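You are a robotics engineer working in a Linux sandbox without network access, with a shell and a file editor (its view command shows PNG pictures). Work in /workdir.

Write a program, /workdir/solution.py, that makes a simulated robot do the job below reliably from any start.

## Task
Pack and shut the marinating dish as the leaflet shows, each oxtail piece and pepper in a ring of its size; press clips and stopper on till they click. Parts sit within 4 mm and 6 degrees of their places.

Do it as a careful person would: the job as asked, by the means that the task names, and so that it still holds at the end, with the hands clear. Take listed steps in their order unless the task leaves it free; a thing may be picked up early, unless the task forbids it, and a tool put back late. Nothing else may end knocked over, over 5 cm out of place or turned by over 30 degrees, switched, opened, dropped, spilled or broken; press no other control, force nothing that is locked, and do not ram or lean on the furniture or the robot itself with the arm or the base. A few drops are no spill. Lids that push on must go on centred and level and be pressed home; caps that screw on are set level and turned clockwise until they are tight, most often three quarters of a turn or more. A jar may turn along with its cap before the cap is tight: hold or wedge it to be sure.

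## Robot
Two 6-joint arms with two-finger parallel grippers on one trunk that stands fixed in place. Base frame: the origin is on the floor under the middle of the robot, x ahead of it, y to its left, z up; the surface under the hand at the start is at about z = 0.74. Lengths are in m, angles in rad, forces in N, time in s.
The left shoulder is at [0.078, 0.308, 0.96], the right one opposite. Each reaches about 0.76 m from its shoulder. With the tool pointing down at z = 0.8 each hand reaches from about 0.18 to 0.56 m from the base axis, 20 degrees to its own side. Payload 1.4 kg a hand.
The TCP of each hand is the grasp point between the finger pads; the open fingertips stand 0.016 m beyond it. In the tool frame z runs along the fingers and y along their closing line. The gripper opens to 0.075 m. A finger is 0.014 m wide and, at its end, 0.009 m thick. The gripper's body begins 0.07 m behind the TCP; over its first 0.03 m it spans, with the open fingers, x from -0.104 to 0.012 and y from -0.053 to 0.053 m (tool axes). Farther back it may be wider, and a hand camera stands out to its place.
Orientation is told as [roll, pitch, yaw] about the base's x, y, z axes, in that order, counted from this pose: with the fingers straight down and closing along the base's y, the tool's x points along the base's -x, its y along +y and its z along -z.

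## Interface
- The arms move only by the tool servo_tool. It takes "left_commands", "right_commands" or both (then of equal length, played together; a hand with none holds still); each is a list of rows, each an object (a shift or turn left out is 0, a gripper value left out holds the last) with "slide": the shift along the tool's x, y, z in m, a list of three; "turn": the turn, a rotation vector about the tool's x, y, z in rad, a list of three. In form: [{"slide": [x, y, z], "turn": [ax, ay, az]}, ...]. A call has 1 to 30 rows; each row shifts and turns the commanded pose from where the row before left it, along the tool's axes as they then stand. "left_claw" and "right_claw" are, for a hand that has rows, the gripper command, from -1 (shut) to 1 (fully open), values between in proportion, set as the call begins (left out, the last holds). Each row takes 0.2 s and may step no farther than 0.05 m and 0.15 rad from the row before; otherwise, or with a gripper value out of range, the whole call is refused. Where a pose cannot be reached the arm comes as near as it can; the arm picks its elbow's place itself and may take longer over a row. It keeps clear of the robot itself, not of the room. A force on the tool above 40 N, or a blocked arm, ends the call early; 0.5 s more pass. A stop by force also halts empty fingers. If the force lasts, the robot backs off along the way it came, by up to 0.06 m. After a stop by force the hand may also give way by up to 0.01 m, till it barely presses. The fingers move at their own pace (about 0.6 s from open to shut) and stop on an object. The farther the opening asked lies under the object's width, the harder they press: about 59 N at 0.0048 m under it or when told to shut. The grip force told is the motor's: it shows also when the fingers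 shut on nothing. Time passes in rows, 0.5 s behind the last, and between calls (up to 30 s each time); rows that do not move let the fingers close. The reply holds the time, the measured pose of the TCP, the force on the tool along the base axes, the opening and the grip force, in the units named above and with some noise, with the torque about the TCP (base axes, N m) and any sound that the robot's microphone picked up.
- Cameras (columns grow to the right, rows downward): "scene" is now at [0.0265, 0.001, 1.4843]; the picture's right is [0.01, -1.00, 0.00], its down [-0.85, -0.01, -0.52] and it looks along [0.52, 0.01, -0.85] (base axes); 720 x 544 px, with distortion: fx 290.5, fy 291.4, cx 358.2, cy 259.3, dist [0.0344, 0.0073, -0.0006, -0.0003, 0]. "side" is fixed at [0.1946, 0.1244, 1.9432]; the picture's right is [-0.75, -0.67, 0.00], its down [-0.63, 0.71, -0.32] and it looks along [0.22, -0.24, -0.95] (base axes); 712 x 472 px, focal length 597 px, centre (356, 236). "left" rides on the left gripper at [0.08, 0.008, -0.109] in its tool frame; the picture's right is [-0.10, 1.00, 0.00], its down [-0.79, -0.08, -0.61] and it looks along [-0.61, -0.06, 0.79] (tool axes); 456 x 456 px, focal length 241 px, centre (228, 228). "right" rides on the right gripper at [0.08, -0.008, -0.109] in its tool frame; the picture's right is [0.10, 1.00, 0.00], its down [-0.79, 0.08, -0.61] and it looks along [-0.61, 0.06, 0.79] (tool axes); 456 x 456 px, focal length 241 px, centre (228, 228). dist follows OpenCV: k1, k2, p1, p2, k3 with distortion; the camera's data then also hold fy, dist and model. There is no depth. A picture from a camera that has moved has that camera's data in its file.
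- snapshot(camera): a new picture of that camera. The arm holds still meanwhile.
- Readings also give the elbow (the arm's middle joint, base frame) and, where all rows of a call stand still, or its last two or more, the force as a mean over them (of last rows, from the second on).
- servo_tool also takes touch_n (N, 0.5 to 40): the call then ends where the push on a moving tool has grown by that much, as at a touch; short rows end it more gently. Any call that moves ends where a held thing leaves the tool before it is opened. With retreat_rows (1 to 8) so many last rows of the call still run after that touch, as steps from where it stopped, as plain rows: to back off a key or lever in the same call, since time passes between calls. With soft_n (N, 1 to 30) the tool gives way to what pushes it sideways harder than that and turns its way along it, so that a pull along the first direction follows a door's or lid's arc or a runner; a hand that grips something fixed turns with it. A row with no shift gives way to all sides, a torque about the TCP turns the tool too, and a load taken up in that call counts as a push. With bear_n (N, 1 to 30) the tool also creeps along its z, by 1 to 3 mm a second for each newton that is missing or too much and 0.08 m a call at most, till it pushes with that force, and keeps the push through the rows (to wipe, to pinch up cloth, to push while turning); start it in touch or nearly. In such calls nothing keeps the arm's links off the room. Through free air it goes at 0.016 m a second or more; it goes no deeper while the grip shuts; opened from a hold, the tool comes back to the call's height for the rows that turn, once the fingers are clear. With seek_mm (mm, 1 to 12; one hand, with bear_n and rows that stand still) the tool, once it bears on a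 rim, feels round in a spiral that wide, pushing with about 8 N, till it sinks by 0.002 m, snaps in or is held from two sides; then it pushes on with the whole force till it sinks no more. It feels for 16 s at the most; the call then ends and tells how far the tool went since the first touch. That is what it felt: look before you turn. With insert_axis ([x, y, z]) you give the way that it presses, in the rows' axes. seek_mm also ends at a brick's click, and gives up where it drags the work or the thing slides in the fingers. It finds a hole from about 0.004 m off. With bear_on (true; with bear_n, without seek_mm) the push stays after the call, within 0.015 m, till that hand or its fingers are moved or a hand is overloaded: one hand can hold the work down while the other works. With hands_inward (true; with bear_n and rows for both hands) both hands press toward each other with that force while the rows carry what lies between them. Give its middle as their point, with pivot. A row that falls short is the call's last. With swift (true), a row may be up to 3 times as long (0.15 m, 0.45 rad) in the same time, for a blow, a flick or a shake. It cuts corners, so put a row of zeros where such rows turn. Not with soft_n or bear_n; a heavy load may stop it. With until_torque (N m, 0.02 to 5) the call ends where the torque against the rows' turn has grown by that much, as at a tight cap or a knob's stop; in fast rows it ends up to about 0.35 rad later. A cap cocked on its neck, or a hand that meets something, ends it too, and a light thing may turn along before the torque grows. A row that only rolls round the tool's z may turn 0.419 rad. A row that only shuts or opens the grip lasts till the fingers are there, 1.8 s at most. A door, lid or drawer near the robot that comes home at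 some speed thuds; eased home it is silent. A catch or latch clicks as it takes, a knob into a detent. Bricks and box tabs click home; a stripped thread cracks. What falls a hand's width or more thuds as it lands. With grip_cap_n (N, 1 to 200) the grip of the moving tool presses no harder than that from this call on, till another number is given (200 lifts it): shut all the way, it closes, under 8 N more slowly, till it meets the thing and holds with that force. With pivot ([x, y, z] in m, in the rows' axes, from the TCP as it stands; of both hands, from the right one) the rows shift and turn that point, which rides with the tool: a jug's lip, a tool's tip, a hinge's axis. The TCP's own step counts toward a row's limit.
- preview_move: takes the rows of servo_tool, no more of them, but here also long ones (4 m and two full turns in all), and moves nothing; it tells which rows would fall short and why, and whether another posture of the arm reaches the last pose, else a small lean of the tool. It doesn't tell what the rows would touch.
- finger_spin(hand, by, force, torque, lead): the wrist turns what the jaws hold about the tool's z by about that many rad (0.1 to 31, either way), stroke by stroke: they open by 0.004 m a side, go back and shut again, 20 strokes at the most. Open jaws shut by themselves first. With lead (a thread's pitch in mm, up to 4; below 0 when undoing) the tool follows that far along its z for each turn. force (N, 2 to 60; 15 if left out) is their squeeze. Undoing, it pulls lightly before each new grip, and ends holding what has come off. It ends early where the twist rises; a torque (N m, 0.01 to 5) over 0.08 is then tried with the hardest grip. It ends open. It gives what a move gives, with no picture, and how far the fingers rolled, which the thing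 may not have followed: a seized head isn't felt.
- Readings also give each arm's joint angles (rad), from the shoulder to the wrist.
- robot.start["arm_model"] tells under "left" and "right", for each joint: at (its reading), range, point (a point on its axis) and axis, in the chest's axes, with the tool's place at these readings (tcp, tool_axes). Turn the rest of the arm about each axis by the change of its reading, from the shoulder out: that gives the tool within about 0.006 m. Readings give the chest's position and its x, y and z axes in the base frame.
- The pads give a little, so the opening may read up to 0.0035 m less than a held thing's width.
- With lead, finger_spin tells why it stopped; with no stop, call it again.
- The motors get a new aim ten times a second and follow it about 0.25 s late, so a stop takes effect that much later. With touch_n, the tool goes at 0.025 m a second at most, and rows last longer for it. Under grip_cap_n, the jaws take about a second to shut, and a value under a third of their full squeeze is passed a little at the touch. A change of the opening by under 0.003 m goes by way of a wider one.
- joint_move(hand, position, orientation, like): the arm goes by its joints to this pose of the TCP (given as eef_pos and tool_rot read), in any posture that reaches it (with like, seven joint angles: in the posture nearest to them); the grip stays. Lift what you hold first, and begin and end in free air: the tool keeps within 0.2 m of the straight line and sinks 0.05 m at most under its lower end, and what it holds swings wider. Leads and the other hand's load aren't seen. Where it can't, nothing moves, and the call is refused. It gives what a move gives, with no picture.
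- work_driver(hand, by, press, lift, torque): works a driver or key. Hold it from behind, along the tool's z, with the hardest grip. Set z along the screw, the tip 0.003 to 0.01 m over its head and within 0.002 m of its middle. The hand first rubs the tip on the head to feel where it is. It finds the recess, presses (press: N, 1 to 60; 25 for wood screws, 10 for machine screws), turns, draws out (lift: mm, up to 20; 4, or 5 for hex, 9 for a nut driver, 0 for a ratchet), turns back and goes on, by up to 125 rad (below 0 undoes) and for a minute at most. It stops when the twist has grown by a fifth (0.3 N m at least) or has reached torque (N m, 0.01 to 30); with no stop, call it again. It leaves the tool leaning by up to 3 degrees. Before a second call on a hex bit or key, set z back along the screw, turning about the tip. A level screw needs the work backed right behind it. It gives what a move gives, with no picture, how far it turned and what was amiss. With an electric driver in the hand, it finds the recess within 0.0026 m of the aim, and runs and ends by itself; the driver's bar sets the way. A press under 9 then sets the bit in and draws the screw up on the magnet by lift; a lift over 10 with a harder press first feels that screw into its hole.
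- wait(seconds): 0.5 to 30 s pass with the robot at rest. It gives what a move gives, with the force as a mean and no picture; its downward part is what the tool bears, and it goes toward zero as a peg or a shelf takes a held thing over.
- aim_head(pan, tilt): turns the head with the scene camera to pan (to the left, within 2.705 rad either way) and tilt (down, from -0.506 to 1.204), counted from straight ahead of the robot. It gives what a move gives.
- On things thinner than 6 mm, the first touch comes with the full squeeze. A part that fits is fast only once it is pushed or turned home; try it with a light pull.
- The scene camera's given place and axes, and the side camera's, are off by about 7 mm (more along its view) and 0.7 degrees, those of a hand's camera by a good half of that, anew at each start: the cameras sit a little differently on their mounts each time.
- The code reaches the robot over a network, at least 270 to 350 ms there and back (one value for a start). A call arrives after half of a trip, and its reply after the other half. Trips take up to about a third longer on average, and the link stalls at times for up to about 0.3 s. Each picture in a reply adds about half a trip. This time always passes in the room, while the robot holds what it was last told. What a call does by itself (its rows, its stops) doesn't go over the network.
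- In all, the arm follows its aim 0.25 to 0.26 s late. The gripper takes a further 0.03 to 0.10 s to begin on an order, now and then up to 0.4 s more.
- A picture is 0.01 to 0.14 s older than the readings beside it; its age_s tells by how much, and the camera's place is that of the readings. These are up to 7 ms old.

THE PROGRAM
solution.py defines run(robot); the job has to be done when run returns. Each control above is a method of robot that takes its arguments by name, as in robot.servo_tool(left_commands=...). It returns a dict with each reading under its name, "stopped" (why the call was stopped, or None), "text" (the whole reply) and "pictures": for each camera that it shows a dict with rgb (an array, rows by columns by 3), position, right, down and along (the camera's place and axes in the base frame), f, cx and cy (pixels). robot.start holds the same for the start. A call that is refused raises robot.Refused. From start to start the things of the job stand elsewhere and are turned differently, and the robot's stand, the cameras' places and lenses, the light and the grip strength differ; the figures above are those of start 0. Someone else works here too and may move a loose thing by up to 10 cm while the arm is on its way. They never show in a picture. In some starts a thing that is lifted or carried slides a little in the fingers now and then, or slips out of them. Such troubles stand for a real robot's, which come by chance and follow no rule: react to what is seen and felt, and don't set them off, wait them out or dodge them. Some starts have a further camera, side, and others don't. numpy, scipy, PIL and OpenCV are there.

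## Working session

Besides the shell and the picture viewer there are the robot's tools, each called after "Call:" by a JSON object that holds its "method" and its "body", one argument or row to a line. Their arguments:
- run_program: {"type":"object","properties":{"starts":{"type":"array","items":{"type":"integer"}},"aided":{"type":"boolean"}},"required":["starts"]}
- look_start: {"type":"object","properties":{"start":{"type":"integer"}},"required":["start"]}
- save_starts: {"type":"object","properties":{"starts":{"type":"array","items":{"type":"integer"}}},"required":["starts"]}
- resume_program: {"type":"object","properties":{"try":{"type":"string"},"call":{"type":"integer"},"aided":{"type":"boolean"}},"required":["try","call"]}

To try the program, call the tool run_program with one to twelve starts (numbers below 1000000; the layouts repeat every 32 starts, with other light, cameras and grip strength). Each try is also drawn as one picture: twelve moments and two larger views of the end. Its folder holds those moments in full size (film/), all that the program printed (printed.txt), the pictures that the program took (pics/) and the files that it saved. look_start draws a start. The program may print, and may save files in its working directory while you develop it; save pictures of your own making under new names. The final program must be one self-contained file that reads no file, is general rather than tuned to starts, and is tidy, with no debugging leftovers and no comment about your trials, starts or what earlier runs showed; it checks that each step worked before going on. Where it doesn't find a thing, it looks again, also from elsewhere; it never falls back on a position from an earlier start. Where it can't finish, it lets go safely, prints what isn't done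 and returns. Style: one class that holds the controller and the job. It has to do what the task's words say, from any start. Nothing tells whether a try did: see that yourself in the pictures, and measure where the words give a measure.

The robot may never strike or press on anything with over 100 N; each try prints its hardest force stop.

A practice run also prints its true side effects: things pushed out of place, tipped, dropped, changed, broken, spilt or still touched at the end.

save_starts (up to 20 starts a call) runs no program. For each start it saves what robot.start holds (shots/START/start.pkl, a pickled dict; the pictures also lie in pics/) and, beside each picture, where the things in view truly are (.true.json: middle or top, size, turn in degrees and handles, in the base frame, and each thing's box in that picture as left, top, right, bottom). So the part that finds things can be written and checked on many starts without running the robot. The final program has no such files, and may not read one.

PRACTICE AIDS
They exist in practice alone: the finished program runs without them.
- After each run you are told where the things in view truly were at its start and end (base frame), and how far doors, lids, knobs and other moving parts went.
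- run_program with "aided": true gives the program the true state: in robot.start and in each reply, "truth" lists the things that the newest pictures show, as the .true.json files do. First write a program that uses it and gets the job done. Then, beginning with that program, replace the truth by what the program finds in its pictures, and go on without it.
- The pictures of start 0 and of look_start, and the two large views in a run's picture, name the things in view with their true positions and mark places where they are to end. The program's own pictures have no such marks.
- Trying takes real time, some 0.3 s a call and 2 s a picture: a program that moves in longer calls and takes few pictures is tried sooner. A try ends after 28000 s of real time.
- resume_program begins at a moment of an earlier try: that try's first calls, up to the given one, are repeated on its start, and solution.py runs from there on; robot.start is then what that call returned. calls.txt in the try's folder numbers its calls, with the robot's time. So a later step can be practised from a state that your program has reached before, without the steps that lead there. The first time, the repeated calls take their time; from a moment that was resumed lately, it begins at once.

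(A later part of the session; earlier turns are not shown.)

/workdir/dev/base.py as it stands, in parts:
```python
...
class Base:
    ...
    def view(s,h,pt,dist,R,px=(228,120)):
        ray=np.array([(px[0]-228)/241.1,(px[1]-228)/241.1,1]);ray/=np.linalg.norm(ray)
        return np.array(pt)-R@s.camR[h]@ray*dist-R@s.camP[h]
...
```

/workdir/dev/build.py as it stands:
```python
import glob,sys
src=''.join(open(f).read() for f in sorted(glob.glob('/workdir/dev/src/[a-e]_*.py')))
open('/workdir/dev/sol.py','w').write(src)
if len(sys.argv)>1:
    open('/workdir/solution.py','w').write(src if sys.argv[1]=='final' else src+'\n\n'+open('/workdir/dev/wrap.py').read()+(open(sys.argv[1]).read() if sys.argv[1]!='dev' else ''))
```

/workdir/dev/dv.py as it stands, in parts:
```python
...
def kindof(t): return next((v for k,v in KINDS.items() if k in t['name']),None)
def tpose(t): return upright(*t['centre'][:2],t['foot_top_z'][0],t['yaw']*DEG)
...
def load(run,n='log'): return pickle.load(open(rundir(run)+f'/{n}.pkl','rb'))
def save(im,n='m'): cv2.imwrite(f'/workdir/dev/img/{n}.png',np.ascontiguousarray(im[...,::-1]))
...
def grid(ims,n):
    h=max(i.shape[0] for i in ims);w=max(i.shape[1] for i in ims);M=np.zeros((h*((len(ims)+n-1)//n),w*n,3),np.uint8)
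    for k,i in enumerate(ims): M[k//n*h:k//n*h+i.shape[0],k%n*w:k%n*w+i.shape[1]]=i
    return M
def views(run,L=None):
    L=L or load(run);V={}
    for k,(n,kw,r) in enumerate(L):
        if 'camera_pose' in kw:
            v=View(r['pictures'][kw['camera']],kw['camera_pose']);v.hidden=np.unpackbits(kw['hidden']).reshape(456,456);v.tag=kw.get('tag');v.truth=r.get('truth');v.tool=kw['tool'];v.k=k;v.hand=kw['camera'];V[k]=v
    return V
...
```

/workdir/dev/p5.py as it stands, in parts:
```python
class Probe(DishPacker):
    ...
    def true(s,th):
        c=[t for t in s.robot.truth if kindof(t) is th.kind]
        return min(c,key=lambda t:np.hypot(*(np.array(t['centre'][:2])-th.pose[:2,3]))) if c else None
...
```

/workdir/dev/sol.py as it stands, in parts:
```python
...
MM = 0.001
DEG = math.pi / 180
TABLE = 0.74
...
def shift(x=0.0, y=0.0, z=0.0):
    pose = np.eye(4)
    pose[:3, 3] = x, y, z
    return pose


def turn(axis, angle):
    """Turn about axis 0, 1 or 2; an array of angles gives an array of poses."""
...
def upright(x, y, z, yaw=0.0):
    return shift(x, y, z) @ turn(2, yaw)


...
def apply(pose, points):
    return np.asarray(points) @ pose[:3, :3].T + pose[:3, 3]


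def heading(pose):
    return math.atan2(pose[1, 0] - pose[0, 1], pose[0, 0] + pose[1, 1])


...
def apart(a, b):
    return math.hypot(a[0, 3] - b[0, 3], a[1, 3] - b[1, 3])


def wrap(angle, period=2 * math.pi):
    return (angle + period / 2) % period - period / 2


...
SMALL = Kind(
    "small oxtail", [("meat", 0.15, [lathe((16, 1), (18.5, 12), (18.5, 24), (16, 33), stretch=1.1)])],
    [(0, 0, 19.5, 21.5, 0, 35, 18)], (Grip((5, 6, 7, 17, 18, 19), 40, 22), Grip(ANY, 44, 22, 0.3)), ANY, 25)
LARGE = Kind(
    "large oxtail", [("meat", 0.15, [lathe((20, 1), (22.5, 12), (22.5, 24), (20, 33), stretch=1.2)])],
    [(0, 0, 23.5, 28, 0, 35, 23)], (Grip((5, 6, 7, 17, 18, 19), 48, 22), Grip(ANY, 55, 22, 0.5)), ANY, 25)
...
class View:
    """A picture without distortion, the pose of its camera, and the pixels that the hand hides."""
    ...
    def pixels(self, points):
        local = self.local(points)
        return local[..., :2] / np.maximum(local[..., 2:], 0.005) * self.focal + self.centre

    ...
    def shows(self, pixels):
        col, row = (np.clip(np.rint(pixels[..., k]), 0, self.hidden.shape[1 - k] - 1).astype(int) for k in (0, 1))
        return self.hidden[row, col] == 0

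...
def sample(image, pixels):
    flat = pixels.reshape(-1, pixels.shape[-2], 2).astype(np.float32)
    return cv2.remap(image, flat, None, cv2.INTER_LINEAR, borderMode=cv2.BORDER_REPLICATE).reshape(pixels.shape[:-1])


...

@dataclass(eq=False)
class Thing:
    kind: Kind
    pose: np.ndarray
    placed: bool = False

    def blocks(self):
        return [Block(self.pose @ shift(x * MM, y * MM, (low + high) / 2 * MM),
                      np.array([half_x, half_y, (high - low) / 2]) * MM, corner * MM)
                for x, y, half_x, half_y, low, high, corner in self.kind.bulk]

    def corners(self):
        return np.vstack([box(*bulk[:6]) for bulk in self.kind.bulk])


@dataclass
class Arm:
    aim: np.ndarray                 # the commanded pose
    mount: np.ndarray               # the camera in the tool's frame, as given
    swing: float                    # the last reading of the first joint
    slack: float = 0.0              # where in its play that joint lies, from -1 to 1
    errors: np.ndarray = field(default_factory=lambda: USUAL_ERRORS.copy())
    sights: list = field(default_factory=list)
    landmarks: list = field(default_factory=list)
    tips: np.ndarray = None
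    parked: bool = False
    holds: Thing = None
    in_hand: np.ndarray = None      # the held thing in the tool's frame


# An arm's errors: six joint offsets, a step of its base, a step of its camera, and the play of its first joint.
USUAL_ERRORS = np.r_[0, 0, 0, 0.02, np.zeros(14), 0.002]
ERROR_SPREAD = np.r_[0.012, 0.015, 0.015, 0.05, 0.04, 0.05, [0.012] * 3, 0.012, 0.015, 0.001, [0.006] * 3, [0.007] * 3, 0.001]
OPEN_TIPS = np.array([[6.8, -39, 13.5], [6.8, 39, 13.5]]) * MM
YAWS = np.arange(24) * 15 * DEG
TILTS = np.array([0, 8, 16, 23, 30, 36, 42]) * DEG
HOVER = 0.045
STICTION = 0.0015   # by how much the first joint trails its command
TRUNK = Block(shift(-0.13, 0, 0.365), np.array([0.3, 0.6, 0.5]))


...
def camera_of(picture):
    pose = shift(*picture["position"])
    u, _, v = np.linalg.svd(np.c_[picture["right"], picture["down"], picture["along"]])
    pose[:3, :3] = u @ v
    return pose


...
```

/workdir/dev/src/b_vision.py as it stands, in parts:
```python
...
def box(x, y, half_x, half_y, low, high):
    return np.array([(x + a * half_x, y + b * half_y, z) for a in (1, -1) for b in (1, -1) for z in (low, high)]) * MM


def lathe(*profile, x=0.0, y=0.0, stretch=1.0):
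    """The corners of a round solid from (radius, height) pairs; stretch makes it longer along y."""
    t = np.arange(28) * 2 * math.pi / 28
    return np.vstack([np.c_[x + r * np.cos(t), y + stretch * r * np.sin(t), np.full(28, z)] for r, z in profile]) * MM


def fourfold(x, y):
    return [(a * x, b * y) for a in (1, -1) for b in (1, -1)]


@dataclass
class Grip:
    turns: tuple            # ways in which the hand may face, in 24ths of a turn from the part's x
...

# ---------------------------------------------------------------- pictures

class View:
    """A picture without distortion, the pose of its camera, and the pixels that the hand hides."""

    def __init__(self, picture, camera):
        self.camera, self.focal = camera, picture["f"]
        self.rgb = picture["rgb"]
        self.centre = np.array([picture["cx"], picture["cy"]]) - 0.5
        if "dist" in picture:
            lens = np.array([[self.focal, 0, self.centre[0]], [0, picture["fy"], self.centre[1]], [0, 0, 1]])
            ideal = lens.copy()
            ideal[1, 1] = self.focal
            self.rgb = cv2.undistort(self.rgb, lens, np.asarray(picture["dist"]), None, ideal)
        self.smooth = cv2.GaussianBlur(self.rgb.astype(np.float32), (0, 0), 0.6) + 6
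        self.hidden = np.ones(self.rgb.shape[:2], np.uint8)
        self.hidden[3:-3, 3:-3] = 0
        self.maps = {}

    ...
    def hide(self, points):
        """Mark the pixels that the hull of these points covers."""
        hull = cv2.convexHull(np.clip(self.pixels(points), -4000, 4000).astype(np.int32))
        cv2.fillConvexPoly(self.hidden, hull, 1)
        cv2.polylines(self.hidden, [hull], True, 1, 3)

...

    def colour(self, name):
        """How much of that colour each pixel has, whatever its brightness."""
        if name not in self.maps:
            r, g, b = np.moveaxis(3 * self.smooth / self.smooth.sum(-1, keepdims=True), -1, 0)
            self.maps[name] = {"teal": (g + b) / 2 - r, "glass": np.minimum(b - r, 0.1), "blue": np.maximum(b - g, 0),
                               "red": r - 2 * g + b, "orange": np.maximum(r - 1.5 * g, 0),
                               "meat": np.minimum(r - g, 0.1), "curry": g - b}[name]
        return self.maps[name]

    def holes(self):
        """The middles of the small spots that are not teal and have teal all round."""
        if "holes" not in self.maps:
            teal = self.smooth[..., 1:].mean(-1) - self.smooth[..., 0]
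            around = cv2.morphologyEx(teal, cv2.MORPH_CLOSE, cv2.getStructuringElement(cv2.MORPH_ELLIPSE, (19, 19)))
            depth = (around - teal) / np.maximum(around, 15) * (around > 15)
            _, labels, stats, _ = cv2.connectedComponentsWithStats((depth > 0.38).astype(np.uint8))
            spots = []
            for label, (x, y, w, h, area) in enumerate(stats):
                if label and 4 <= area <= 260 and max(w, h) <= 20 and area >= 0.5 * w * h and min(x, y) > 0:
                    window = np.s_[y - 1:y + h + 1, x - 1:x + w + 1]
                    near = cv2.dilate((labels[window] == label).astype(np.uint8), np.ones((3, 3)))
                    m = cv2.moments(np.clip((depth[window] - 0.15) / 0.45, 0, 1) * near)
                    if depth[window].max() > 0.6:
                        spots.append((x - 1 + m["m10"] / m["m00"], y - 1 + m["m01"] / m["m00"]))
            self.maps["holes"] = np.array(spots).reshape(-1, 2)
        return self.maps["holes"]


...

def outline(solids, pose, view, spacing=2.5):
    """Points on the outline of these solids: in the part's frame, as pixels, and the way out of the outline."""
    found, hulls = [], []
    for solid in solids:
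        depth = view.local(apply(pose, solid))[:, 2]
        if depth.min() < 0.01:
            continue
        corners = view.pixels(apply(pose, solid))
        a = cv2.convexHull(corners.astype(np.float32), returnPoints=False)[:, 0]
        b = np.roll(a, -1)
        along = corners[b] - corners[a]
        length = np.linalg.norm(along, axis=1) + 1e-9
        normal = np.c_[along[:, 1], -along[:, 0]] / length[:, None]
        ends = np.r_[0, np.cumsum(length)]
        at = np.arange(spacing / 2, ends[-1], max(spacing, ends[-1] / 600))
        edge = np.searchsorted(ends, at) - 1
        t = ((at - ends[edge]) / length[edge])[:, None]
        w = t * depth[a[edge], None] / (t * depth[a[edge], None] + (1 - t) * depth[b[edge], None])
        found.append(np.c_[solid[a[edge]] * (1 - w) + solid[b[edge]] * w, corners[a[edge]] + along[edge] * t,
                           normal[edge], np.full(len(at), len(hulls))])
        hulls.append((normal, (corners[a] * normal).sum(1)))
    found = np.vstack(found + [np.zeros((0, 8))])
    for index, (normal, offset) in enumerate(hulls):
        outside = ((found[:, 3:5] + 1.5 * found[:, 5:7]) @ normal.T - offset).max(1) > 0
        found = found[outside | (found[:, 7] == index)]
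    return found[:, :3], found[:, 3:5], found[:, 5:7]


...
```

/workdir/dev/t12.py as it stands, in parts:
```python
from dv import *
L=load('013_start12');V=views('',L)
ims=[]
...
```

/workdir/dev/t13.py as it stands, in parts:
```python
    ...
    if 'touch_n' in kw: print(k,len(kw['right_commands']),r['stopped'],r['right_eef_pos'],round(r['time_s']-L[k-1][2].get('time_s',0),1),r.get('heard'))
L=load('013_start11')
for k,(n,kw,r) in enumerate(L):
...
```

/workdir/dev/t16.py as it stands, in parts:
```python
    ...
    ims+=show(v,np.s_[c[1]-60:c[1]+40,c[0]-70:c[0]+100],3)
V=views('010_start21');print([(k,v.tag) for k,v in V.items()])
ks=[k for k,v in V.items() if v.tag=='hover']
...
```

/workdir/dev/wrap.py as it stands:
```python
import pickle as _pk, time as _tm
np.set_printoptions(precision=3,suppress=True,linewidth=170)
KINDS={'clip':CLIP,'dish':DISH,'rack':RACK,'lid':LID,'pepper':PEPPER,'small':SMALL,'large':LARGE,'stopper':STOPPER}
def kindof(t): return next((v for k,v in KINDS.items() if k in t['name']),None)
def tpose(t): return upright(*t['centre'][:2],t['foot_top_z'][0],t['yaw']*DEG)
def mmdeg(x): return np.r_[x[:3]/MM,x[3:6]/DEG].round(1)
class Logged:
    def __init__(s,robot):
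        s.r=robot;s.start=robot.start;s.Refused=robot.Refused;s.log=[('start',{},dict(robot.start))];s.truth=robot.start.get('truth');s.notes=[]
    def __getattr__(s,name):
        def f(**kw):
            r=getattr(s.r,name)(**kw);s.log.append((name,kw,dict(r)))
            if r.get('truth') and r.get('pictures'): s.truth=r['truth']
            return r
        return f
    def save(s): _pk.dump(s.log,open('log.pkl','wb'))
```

View /workdir/dev/img/m.png

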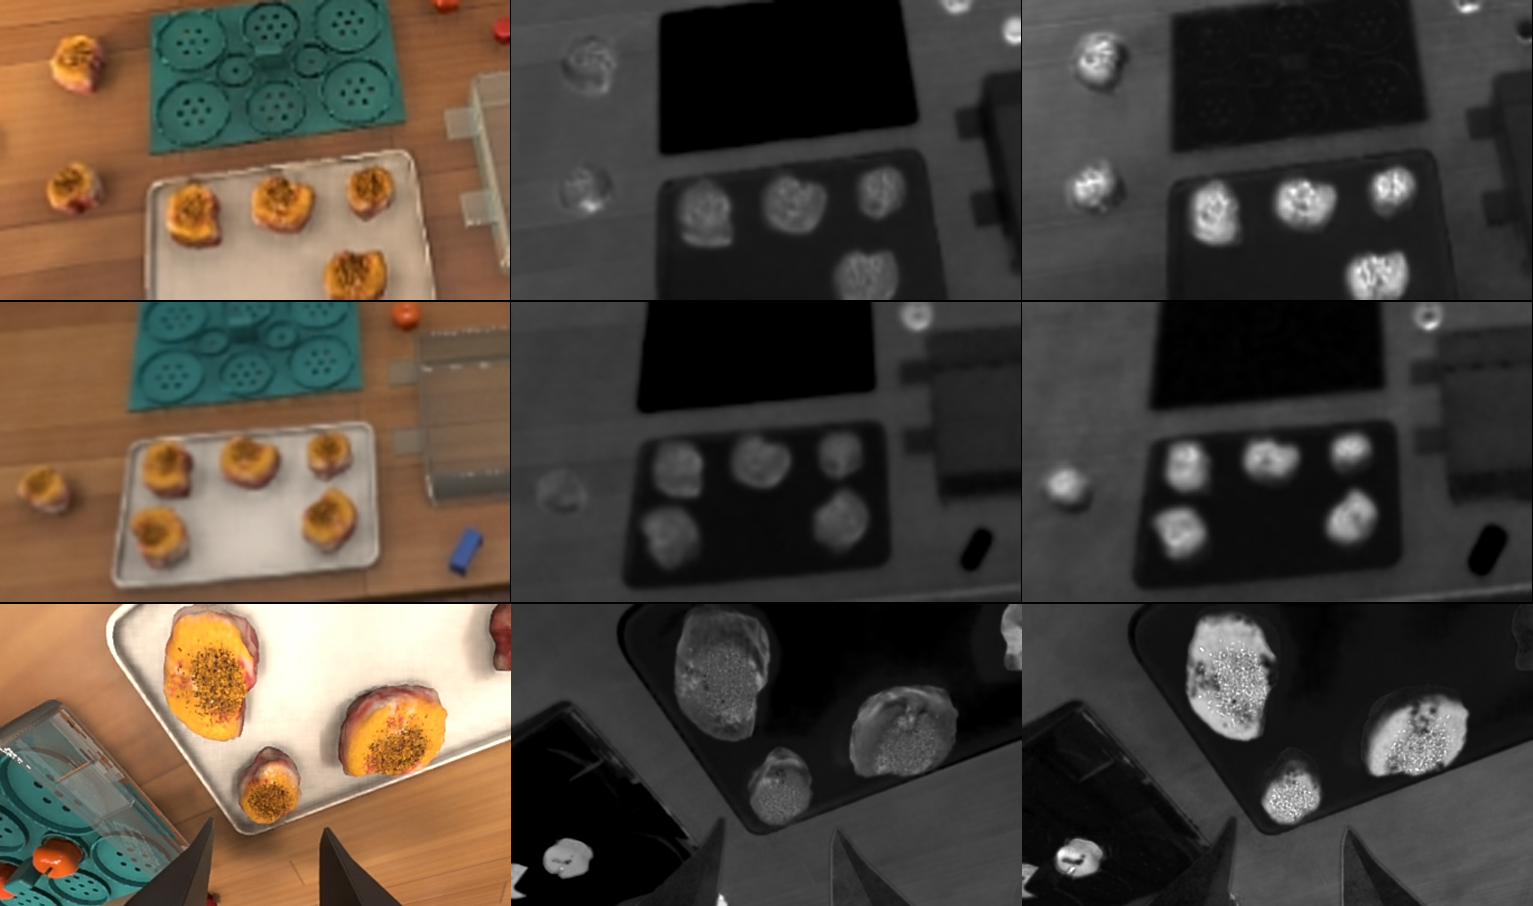

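```bash
cd /workdir/dev; cat > t17.py <<'E'
from dv import *
ims={LARGE:[],SMALL:[]} if 0 else {'l':[],'s':[]}
for run in ('010_start21','013_start11','013_start12'):
  for k,v in views(run).items():
    if not v.tag: continue
    for t in v.truth:
        K=kindof(t)
        if K is LARGE or K is SMALL:
            P=tpose(t);g=np.arange(-40,40,.4)*MM;X,Y=np.meshgrid(g,-g);W=apply(P,np.dstack([X,Y,X*0+.032]));px=v.pixels(W)
            if v.shows(px[30:-30,30:-30]).mean()<.98: continue
            d=v.camera[:3,3]-W[100,100];sl=math.degrees(math.acos(d[2]/np.linalg.norm(d)))
            im=cv2.remap(v.rgb,px.astype(np.float32),None,cv2.INTER_CUBIC);cv2.drawMarker(im,(100,100),(0,255,0),0,10)
            for r in(20,28): cv2.circle(im,(100,100),int(r/.4),(0,255,255),1)
            cv2.putText(im,f'{run[-2:]} {k} {sl:.0f} {np.linalg.norm(d):.2f}',(2,12),0,.4,(0,0,255));ims['l' if K is LARGE else 's'].append((sl+100*np.linalg.norm(d),im))
            last=t
print({k:len(v) for k,v in ims.items()})
for t in v.truth:
    if 'oxtail' in t['name'] : print(t)
save(grid([i for _,i in sorted(ims['l'],key=lambda a:a[0])[:14]]+[i for _,i in sorted(ims['s'],key=lambda a:a[0])[:14]],7))
E
python t17.py | cut -c1-330
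```

```text
{'l': 14, 's': 10}
{'name': 'large curried oxtail piece', 'centre': [0.304, 0.125, 0.761], 'size': [0.047, 0.056, 0.035], 'yaw': -70.0, 'tilt': 0, 'foot_top_z': [0.744, 0.779]}
{'name': 'large curried oxtail piece', 'centre': [0.304, 0.05, 0.761], 'size': [0.047, 0.056, 0.035], 'yaw': -3.0, 'tilt': 0, 'foot_top_z': [0.744, 0.779]}
{'name': 'large curried oxtail piece', 'centre': [0.233, -0.004, 0.761], 'size': [0.047, 0.056, 0.035], 'yaw': 13.0, 'tilt': 0, 'foot_top_z': [0.744, 0.779]}
{'name': 'large curried oxtail piece', 'centre': [0.471, 0.231, 0.757], 'size': [0.047, 0.056, 0.035], 'yaw': -88.0, 'tilt': 0, 'foot_top_z': [0.74, 0.775]}
{'name': 'small curried oxtail piece', 'centre': [0.347, 0.23, 0.757], 'size': [0.039, 0.043, 0.035], 'yaw': -172.0, 'tilt': 0, 'foot_top_z': [0.74, 0.775]}
{'name': 'small curried oxtail piece', 'centre': [0.304, -0.026, 0.761], 'size': [0.039, 0.043, 0.035], 'yaw': -3.0, 'tilt': 0, 'foot_top_z': [0.744, 0.779]}
```

View /workdir/dev/img/m.png

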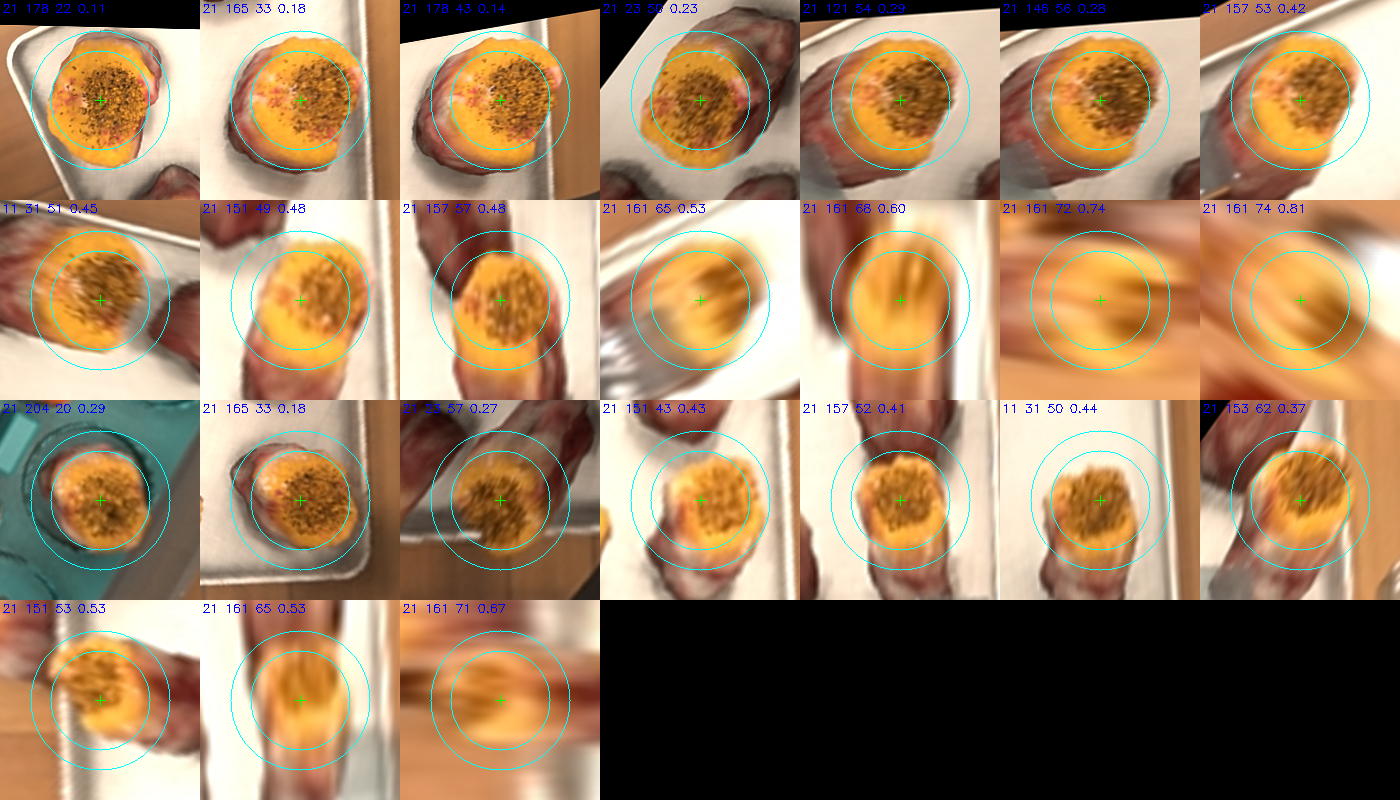

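```bash
cd /workdir/dev; cat > t18.py <<'E'
from dv import *
import collections
S=pickle.load(open('scenes.pkl','rb'))
for s in range(32):
    st=pickle.load(open(f'/workdir/shots/{s}/start.pkl','rb'));t=json.load(open(glob.glob(f'/workdir/shots/{s}/pics/*scene.true.json')[0]));t=t if isinstance(t,list) else list(t.values())[-1]
    S.append((f's{s}',st['pictures']['scene'],t))
R=collections.defaultdict(list)
for n,p,T in S:
    v=View(p,camera_of(p));l=np.log(cv2.GaussianBlur(v.smooth,(0,0),1));u=l[...,0]-l[...,1];w=l[...,1]-l[...,2]
    X,Y=np.meshgrid(np.arange(.3,.7,.005),np.arange(-.5,.5,.005));px=v.pixels(np.dstack([X,Y,X*0+.74]));uu,ww=sample(u,px),sample(w,px);k=(uu>.15)&(ww>.2)
    u0,w0=np.median(uu[k]),np.median(ww[k]);R['wood'].append((u0,w0));R['wood98'].append((np.percentile(uu[k],90)-u0,np.percentile(ww[k],90)-w0))
    for t in T:
        K=kindof(t);c=v.pixels(np.array(t['centre'])).round().astype(int);sl=np.s_[c[1]-7:c[1]+8,c[0]-7:c[0]+8]
        m={'pepper':u+w,'stopper':u,'clip':-w,'rack':-u,'lid':-u,'dish':u*0}.get(K.name,w-.5*u)[sl]
        if m.size==0: continue
        i=np.unravel_index(np.argsort(m.ravel())[-6:],m.shape);R[K.name].append((u[sl][i].mean()-u0,w[sl][i].mean()-w0))
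for k,a in R.items(): a=np.array(a);print(f'{k:14}',len(a),'u',np.percentile(a[:,0],[0,5,20,50,80,95,100]).round(2),'w',np.percentile(a[:,1],[0,5,20,50,80,95,100]).round(2))
E
python t18.py
```

```text
wood           46 u [0.25 0.28 0.3  0.33 0.35 0.38 0.42] w [0.31 0.33 0.35 0.38 0.41 0.44 0.47]
wood98         46 u [0.03 0.03 0.04 0.04 0.05 0.06 0.06] w [0.04 0.05 0.05 0.06 0.07 0.1  0.13]
dish           46 u [-0.24 -0.2  -0.19 -0.16 -0.13 -0.12 -0.12] w [-0.29 -0.27 -0.23 -0.21 -0.17 -0.14 -0.13]
rack           46 u [-1.32 -1.3  -1.28 -1.17 -0.62 -0.3  -0.28] w [-0.46 -0.42 -0.4  -0.37 -0.36 -0.33 -0.3 ]
large oxtail   184 u [-0.32  0.02  0.05  0.08  0.11  0.13  0.24] w [-0.37  0.42  0.56  0.6   0.65  0.7   0.8 ]
small oxtail   92 u [-0.07  0.08  0.09  0.11  0.13  0.16  0.17] w [-0.13  0.51  0.59  0.63  0.69  0.74  0.84]
pepper         92 u [-0.27  0.31  0.44  0.52  0.59  0.63  0.68] w [-0.34  0.13  0.29  0.43  0.52  0.61  0.74]
lid            46 u [-1.51 -1.4  -1.37 -1.29 -1.23 -1.09 -0.35] w [-0.43 -0.42 -0.4  -0.39 -0.37 -0.36 -0.34]
clip           184 u [-0.84 -0.78 -0.74 -0.68 -0.56 -0.28 -0.23] w [-0.96 -0.92 -0.88 -0.85 -0.77 -0.38 -0.35]
stopper        46 u [-0.26 -0.02  0.7   0.76  0.8   0.83  0.85] w [-0.35 -0.31 -0.25 -0.23 -0.2  -0.15 -0.03]
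```

```bash
cd /workdir/dev; python - <<'E'
s=open('src/b_vision.py').read()
a=s.index('@dataclass\nclass Kind');b=s.index('# ---------------------------------------------------------------- pictures')
s=s[:a]+'''@dataclass(eq=False)
class Kind:
    name: str
    layers: list            # (colour, least step of that colour at an edge, convex solids that show it)
    bulk: list              # (x, y, half x, half y, low, high, corner radius) of the room it takes
    patch: tuple = None     # (colour, its height, its length, its width) as seen from above
    grips: tuple = ()
    turns: tuple = (0, 12)  # turns that leave it as well placed, in 24ths
    force: float = 200.0
    holes: np.ndarray = None


ANY = tuple(range(24))
ACROSS = (5, 6, 7, 17, 18, 19)
FLOOR, RIM, PLATE, LID_UNDER, LID_TOP, KNOB_TOP = 6, 60, 7, 8, 12, 34
PEPPER_RINGS, SMALL_RINGS, LARGE_RINGS = [(36, 0), (-36, 0)], [(0, 44), (0, -44)], fourfold(76, 38)
TABS = fourfold(139.5, 38)

DISH = Kind(
    "dish",
    [("glass", 0.06, [np.vstack([lathe((7, 0), (7, RIM), x=x, y=y) for x, y in fourfold(118, 75)])]
      + [box(x, y, 15, 13.5, 54, RIM) for x, y in fourfold(138, 38)])],
    [(a * 124, 0, 3, 82, 0, RIM, 0) for a in (1, -1)] + [(0, a * 81, 125, 3, 0, RIM, 0) for a in (1, -1)]
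    + [(x, y, 14, 14, 0, RIM, 0) for x, y in TABS])
RACK = Kind(
    "rack",
    [("teal", 0.12, [box(0, 0, 117.5, 74.5, PLATE - 3, PLATE), box(0, 0, 12, 5, PLATE, 42)]
      + [lathe((radius, PLATE), (radius, PLATE + 8), x=x, y=y)
         for radius, rings in ((28, SMALL_RINGS), (34.5, LARGE_RINGS)) for x, y in rings])],
    [(0, 0, 117.5, 74.5, 0, PLATE + 8, 0), (0, 0, 12, 5, 0, 42, 0)], ("teal", PLATE, 237, 152),
    (Grip((0, 12), 10, 31), Grip((6, 18), 24, 31, 0.3)),
    holes=np.array([(x + r * math.cos(k * 60 * DEG), y + r * math.sin(k * 60 * DEG), PLATE - 0.2)
                    for x, y in SMALL_RINGS + LARGE_RINGS for k, r in enumerate([13] * 6 + [0])]
                   + [(x, y, PLATE - 0.2) for x, y in PEPPER_RINGS]) * MM)
LID = Kind(
    "lid",
    [("teal", 0.10, [lathe((20, LID_TOP), (20, KNOB_TOP))]
      + [box(x + a * 11, y, 1.5, 11.5, LID_TOP, LID_TOP + 3) for x, y in TABS for a in (1, -1)]),
     ("teal", 0.04, [box(a * 117.5, 0, 2, 68, 1, LID_UNDER) for a in (1, -1)]
      + [box(0, a * 74.5, 111, 2, 1, LID_UNDER) for a in (1, -1)]),
     ("glass", 0.03, [box(0, 0, 125, 82, LID_UNDER, LID_TOP)]
      + [box(x, y, 15, 14, LID_UNDER, LID_TOP) for x, y in fourfold(138, 38)])],
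    [(0, 0, 125, 82, 0, LID_TOP, 0), (0, 0, 20, 20, 0, KNOB_TOP, 20)] + [(x, y, 14, 14, 0, 15, 0) for x, y in TABS],
    ("teal", 23, 52, 40), (Grip(ANY, 40, 24),))
TRAY = Kind(
    "tray", [("glass", 0.08, [np.vstack([lathe((4, 0), (15, 12), (15, 14), x=x, y=y) for x, y in fourfold(104, 61)])])],
    [(a * 115, 0, 4, 76, 0, 17, 0) for a in (1, -1)] + [(0, a * 72, 119, 4, 0, 17, 0) for a in (1, -1)],
    ("white", 10, 238, 152))
PEPPER = Kind(
    "pepper", [("orange", 0.15, [lathe((9, 0), (13.5, 9), (15, 20), (12, 26), (6, 28))])],
    [(0, 0, 15.5, 15.5, 0, 32, 15.5)], ("orange", 16, 33, 28), (Grip(ANY, 31, 19),), ANY, 20)
SMALL = Kind(
    "small oxtail", [("curry", 0.1, [lathe((19, 31), (17, 33), stretch=0.9)])],
    [(0, 0, 21.5, 19.5, 0, 35, 18)], ("curry", 32, 38, 34),
    (Grip(ACROSS[:0] + (23, 0, 1, 11, 12, 13), 41, 22), Grip(ANY, 44, 22, 0.3)), ANY, 25)
LARGE = Kind(
    "large oxtail", [("curry", 0.1, [lathe((26, 31), (24, 33), stretch=0.78)])],
    [(0, 0, 28, 23.5, 0, 35, 23)], ("curry", 32, 52, 41),
    (Grip((23, 0, 1, 11, 12, 13), 48, 22), Grip(ANY, 55, 22, 0.7)), ANY, 25)
CLIP = Kind(
    "clip", [("blue", 0.2, [box(0, 0, 18.5, 8, 16, 23)] + [box(a * 17, 0, 1.5, 8, 0, 23) for a in (1, -1)])],
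    [(0, 0, 18.5, 8, 0, 23, 0)], ("blue", 16, 41, 21), (Grip((6, 18), 37, 17), Grip((0, 12), 16, 17, 0.5)))
STOPPER = Kind(
    "stopper", [("red", 0.15, [lathe((11, 12.5), (11, 25)), lathe((5.5, 0), (5.5, 12.5))])],
    [(0, 0, 11, 11, 0, 25, 11)], ("red", 18, 26, 21), (Grip(ANY, 22, 21),), ANY)
FOOD = (PEPPER, SMALL, LARGE)

# The leaflet's steps in order: the part, the part that takes it, its seats on that, and how deep it sinks into them.
STEPS = [(RACK, DISH, [shift(z=FLOOR * MM)], (RIM - FLOOR) * MM)]
STEPS += [(kind, RACK, [shift(x * MM, y * MM, PLATE * MM) for x, y in rings], (RIM - FLOOR - PLATE) * MM)
          for kind, rings in zip(FOOD, (PEPPER_RINGS, SMALL_RINGS, LARGE_RINGS))]
STEPS += [(LID, DISH, [shift(z=(RIM - LID_UNDER) * MM)], LID_UNDER * MM),
          (CLIP, LID, [upright(x * MM, y * MM, -4 * MM, 90 * DEG) for x, y in TABS], 16 * MM),
          (STOPPER, LID, [shift(z=21.5 * MM)], 12.5 * MM)]
COUNT = {DISH: 1, TRAY: 1, **{kind: len(seats) for kind, _, seats, _ in STEPS}}


'''+s[b:]
s=s.replace("ACROSS = (5, 6, 7, 17, 18, 19)","ALONG = (23, 0, 1, 11, 12, 13)").replace("ACROSS[:0] + (23, 0, 1, 11, 12, 13)","ALONG").replace("Grip((23, 0, 1, 11, 12, 13), 48","Grip(ALONG, 48")
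a=s.index('    def colour(self, name)');b=s.index('    def holes(self)')
s=s[:a]+'''    def colour(self, name):
        """How much of that colour each pixel has, whatever its brightness."""
        if name not in self.maps:
            r, g, b = self.hues
            self.maps[name] = {"teal": (g + b) / 2 - r, "glass": np.minimum(b - r, 0.1), "blue": np.maximum(b - g, 0),
                               "red": r - 2 * g + b, "orange": np.maximum(r - 1.5 * g, 0), "curry": g - b}[name]
        return self.maps[name]

    def chart(self, name, height):
        """From above, the cells of CHART at that height which have that colour and no other."""
        r, g, b = self.hues
        tests = {"teal": (g - r - 0.3, b - r - 0.25, 0.2 + g - b), "blue": (b - g - 0.24,),
                 "red": (r - 2 * g + b - 0.65, 0.22 + b - g), "orange": (r - 1.5 * g - 0.28, g - b - 0.22),
                 "curry": (g - b - 0.5, r - g - 0.2, 0.45 + 1.5 * g - r), "grey": (0.3 - np.abs(r - b), 0.2 - np.abs(r - g))}
        bright = self.smooth[..., 2] / np.median(self.smooth[..., 2][r - b > 0.4]) - 1.75
        tests["white"] = tests["grey"] + (bright,)
        pixels = self.pixels(CHART + (0, 0, height))
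        return ((sample(np.minimum.reduce(tests[name]), pixels) > 0) & self.shows(pixels)).astype(np.uint8)

'''+s[b:]
s=s.replace('''        self.hidden = np.ones(''','''        self.hues = np.moveaxis(3 * self.smooth / self.smooth.sum(-1, keepdims=True), -1, 0)
        self.hidden = np.ones(''')
s=s.replace('''class View:
''','''CELL = 0.002
CHART = np.dstack(np.meshgrid(np.arange(0.1, 1.0, CELL), np.arange(-0.9, 0.9, CELL), 0.0))


class View:
''')
s=s.replace('''def outline(solids''','''def patches(kind, view, foot):
    """Where patches lie that could be this part, standing at that height: (how unlike it is, pose), best first."""
    colour, height, length, width = kind.patch
    cells = view.chart(colour, foot + height * MM)
    disc = cv2.getStructuringElement(cv2.MORPH_ELLIPSE, (9, 9) if colour in ("teal", "white") else (3, 3))
    cells = cv2.morphologyEx(cv2.morphologyEx(cells, cv2.MORPH_CLOSE, np.ones((3, 3))), cv2.MORPH_OPEN, disc)
    found = []
    for contour in cv2.findContours(cells, cv2.RETR_EXTERNAL, cv2.CHAIN_APPROX_SIMPLE)[0]:
        m = cv2.moments(cv2.convexHull(contour))
        if m["m00"] > 4:
            spread, axes = np.linalg.eigh(np.array([[m["mu20"], m["mu11"]], [m["mu11"], m["mu02"]]]) / m["m00"])
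            sides = np.sqrt(spread[::-1]) * (3.5 if length > 100 else 4) * CELL + CELL
            unlike = np.linalg.norm(np.log(sides / (length * MM, width * MM)))
            x, y = CHART[0, 0, :2] + np.array([m["m10"], m["m01"]]) / m["m00"] * CELL
            found.append((unlike, upright(x, y, foot, math.atan2(axes[1, 1], axes[0, 1]))))
    return sorted(found, key=lambda entry: entry[0])


def leaflet_feet(view):
    """The middles of the lower edges of the leaflets: long edges with the table before them and paper behind."""
    grey = view.chart("grey", TABLE).astype(np.float32)

    def band(near, far):
        return cv2.blur(np.roll(grey, -round((near + far) / 2 / CELL), 1), (round((far - near) / CELL), round(0.42 / CELL)))

    score = np.minimum(band(0.002, 0.014) - band(-0.014, -0.002), 1.4 * band(0.15, 0.2))
    feet = []
    while score.max() > 0.55:
        foot = CHART[np.unravel_index(score.argmax(), score.shape)] + (0, 0, TABLE)
        score[np.abs(CHART[..., 1] - foot[1]) < 0.4] = 0
        feet.append(foot)
    return feet


def outline(solids''')
open('src/b_vision.py','w').write(s)
E
python build.py; cat > t19.py <<'E'
from dv import *
S=pickle.load(open('scenes.pkl','rb'))
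def tp(t):
    P=tpose(t);return P@turn(2,math.pi/2) if kindof(t) in (CLIP,LARGE,SMALL) else P
for n,p,T in S:
    v=View(p,camera_of(p));t0=time.time();F=leaflet_feet(v);o=[]
    for f in F: v.hide(f+np.array([(x,y,z) for x,z in((0,0),(.155,.255)) for y in(-.215,.215)]))
    for K in (RACK,LID,TRAY,PEPPER,SMALL,LARGE,CLIP,STOPPER):
        c=patches(K,v,TABLE);tt=[tp(t) for t in T if kindof(t) is K]
        o.append(K.name[:2]+':'+' '.join(f"{u:.2f}"+('' if tt and min(apart(P,q) for q in tt)<.025 else '!') for u,P in c[:COUNT[K]+1] if u<.8))
    print(n[-2:],[f[:2].round(2).tolist() for f in F],*o)
E
python t19.py
```

```text
21 [[0.55, -0.08]] ra:0.06 li:0.07 tr:0.27! 0.73! pe:0.13 0.18 0.39! sm:0.20 0.21 0.27! la:0.04 0.05 0.13 0.14 0.53! cl:0.07 0.11 0.14 0.14 st:0.10 0.57!
t6 [[0.79, 0.16], [0.6, -0.26], [0.6, 0.56]] ra:0.04 li:0.18 tr:0.21! 0.29! pe:0.23 0.27 sm:0.21! 0.22! 0.25! la:0.20 0.21 0.23 0.24 0.63! cl:0.13 0.20 0.24 0.30 st:0.20
11 [[0.61, 0.87], [0.62, -0.09], [0.82, 0.31]] ra:0.02 li:0.06 tr:0.06! pe:0.26 0.28 0.48! sm:0.03! 0.24! 0.24! la:0.13! 0.14 0.16 0.23 0.24 cl:0.09 0.12 0.16 0.29 st:0.08
12 [] ra:0.08 li:0.08 0.56! tr:0.68! pe:0.27 0.35 0.37! sm:0.20! 0.22 0.26! la:0.07! 0.11! 0.14 0.16 0.19 cl:0.09 0.14 0.16 st:0.08 0.37!
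32 [[0.87, 0.21], [0.68, -0.21], [0.68, 0.61]] ra:0.05 li:0.10! tr:0.25! pe:0.11 0.16 sm:0.20! 0.21! 0.23! la:0.20 0.26 0.26 0.28 0.68! cl:0.05 0.06 0.21! 0.24! st:0.15
35 [[0.89, 0.33], [0.71, -0.12], [0.7, 0.73]] ra:0.01 li:0.14 tr:0.01! pe:0.14 0.15 sm:0.20! 0.22! 0.28! la:0.13 0.15 0.21 0.23 0.35! cl:0.10 0.24 0.26 0.29 0.65! st:0.14
39 [[0.71, 0.66], [0.9, 0.21], [0.7, -0.22]] ra:0.03 li:0.20 tr:0.25! pe:0.16 0.17 sm:0.17! 0.21! 0.21! la:0.18! 0.28 0.31! 0.38 0.40 cl:0.16 0.18 0.22 0.22 st:0.02
40 [[0.87, 0.23], [0.69, 0.67], [0.68, -0.2]] ra:0.05 li:0.15! tr:0.31! pe:0.11 0.21 sm:0.13! 0.19! 0.19! la:0.33 0.34 0.34 0.36! 0.39 cl:0.04 0.13 0.15! 0.19 st:0.22
42 [[0.66, -0.25], [0.86, 0.17], [0.66, 0.63]] ra:0.02 li:0.15 tr:0.11! pe:0.35 0.36 sm:0.21! 0.23! 0.25 la:0.12 0.17 0.21 0.21! 0.22 cl:0.09 0.11 0.24 0.37 st:0.18
47 [[0.71, 0.78], [0.69, -0.16], [0.17, -0.9], [0.9, 0.26]] ra:0.04 li:0.13 tr:0.51! pe:0.26 0.33 0.52! sm:0.16! 0.19! 0.22! la:0.04! 0.07! 0.29! 0.30 0.31 cl:0.09 0.14 0.17 0.25 st:0.12
48 [[0.61, -0.19], [0.8, 0.25], [0.6, 0.76]] ra:0.01 li:0.06 tr:0.48! pe:0.06 0.15 sm:0.18! 0.20! 0.21! la:0.25 0.29 0.29 0.30! 0.31! cl:0.09 0.11 0.26 0.28 0.68! st:0.03
49 [[0.9, 0.27], [0.7, -0.16], [0.71, 0.72]] ra:0.01 li:0.11 tr:0.26! pe:0.15 0.27 sm:0.20! 0.21! 0.22! la:0.17 0.27 0.29! 0.30! 0.31 cl:0.07 0.12 0.18 0.18 st:0.12
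56 [[0.79, 0.33], [0.59, -0.11], [0.59, 0.76]] ra:0.03 li:0.03 tr:0.27! pe:0.16 0.20 sm:0.18! 0.19! 0.23! la:0.21 0.27 0.28! 0.28 0.31 cl:0.06 0.20 0.20 0.30 st:0.20
62 [[0.75, 0.27], [0.56, -0.17], [0.56, 0.67]] ra:0.02 li:0.09 tr:0.25! 0.62! pe:0.05 0.12 sm:0.16! 0.22! 0.23! la:0.27 0.29 0.29 0.75! 0.78 cl:0.20 0.22 0.23 0.23 st:0.02
```

```bash
cd /workdir/dev; python - <<'E'
s=open('src/b_vision.py').read()
a=s.index('        tests = {"teal"');b=s.index('        pixels = self.pixels(CHART')
s=s[:a]+'''        wood = np.median(self.smooth[(r - b > 0.45) & (g > b)], 0)
        grey = np.minimum(0.55 - np.abs(r - b) / (3 * (wood[0] - wood[2]) / wood.sum()), 0.25 - np.abs(r - g))
        tests = {"teal": (g - r - 0.3, b - r - 0.25, 0.2 + g - b), "blue": (b - g - 0.24,),
                 "red": (r - 2 * g + b - 0.65, 0.22 + b - g), "orange": (r - 1.5 * g - 0.28, g - b - 0.22),
                 "curry": (g - b - 0.46, r - g - 0.2, 0.45 + 1.5 * g - r), "grey": (grey,),
                 "white": (grey, self.smooth[..., 2] / wood[2] - 1.5)}
'''+s[b:]
open('src/b_vision.py','w').write(s)
E
python build.py; cat > t20.py <<'E'
from dv import *
S=pickle.load(open('scenes.pkl','rb'))
def tp(t):
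    P=tpose(t);return P@turn(2,math.pi/2) if kindof(t) in (CLIP,LARGE,SMALL) else P
ims=[]
for n,p,T in S:
    v=View(p,camera_of(p));F=leaflet_feet(v);o=[]
    for f in F: v.hide(f+np.array([(x,y,z) for x,z in((0,0),(.155,.255)) for y in(-.215,.215)]))
    c=patches(RACK,v,TABLE)[0][1];e0=(c-[tp(t) for t in T if kindof(t) is RACK][0])[:2,3];E=[]
    for K in (LID,PEPPER,CLIP,STOPPER,SMALL,LARGE):
        c=patches(K,v,TABLE);L=[]
        for q in [tp(t) for t in T if kindof(t) is K]:
            u,P=min(c,key=lambda a:apart(a[1],q));E.append(np.linalg.norm((P-q)[:2,3]-e0)*1000)
            if K in(SMALL,LARGE):
                us=[min(patches(k,v,TABLE),key=lambda a:apart(a[1],q))[0] for k in(SMALL,LARGE)];L.append(f'{us[0]:.2f}/{us[1]:.2f}'+(f'({wrap(heading(P)-heading(q),math.pi)/DEG:.0f})' if K is LARGE else ''))
        o+=L
    print(n[-2:],len(F),(e0*1000).round(),'lid',round(E[0]),'max',round(max(E[1:])),*o)
    if n[-2:] in('12','47','48','t6'): ims.append(np.dstack([v.chart('white',.75),v.chart('grey',.75),v.chart('curry',.77)]).transpose(1,0,2)[::-1,::-1][60:]*255)
save(cv2.resize(grid(ims,2),None,fx=.7,fy=.7))
E
python t20.py
```

```text
21 2 [-8.  6.] lid 16 max 12 0.11/0.45 0.18/0.49 0.39/0.03(-7) 0.30/0.10(-10) 0.29/0.10(-9) 0.39/0.02(-6)
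t6 3 [-5. -7.] lid 7 max 7 0.25/0.58 0.25/0.60 0.28/0.12(-11) 0.29/0.15(-7) 0.26/0.16(-7) 0.33/0.10(-9)
11 3 [ 8. 13.] lid 11 max 10 0.14/0.47 0.21/0.54 0.31/0.19(-9) 0.37/0.06(-10) 0.27/0.15(-6) 0.29/0.11(-12)
12 2 [-7. -6.] lid 15 max 302 0.06/0.39 0.18/0.51 0.33/0.17(-10) 0.29/0.12(-4) 0.30/0.11(-7) 0.39/0.08(-6)
32 3 [-24.  -4.] lid 6 max 7 0.21/0.54 0.33/0.67 0.25/0.21(-7) 0.25/0.17(-10) 0.23/0.19(-11) 0.32/0.10(-9)
35 3 [-1. -6.] lid 6 max 7 0.18/0.52 0.26/0.60 0.32/0.09(-14) 0.37/0.09(-12) 0.25/0.19(-10) 0.24/0.16(-10)
39 3 [-4. -2.] lid 7 max 5 0.35/0.69 0.41/0.76 0.20/0.32(-8) 0.24/0.29(-13) 0.19/0.30(-12) 0.30/0.13(-8)
40 3 [-15.  10.] lid 18 max 11 0.36/0.71 0.40/0.74 0.19/0.21(-12) 0.25/0.22(-10) 0.19/0.27(-8) 0.16/0.27(-5)
42 3 [ 4. 12.] lid 8 max 9 0.16/0.49 0.16/0.46 0.32/0.05(-2) 0.39/0.09(-11) 0.26/0.15(-7) 0.26/0.14(-6)
47 3 [-5. -3.] lid 8 max 6 0.16/0.48 0.35/0.69 0.26/0.26(-10) 0.25/0.20(-12) 0.22/0.21(-11) 0.19/0.25(-9)
48 3 [ 3. -5.] lid 3 max 3 0.25/0.57 0.31/0.65 0.24/0.25(-10) 0.23/0.19(-10) 0.24/0.21(-8) 0.22/0.19(-9)
49 3 [-2.  7.] lid 4 max 5 0.31/0.64 0.37/0.71 0.25/0.25(-11) 0.24/0.22(-10) 0.23/0.24(-8) 0.32/0.10(-10)
56 3 [-10.   7.] lid 7 max 5 0.29/0.63 0.35/0.67 0.24/0.19(-14) 0.30/0.11(-8) 0.24/0.20(-9) 0.22/0.20(-4)
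62 3 [ 5. -9.] lid 9 max 9 0.28/0.63 0.38/0.72 0.40/0.49(3) 0.22/0.24(-10) 0.22/0.24(-12) 0.28/0.19(-9)
```

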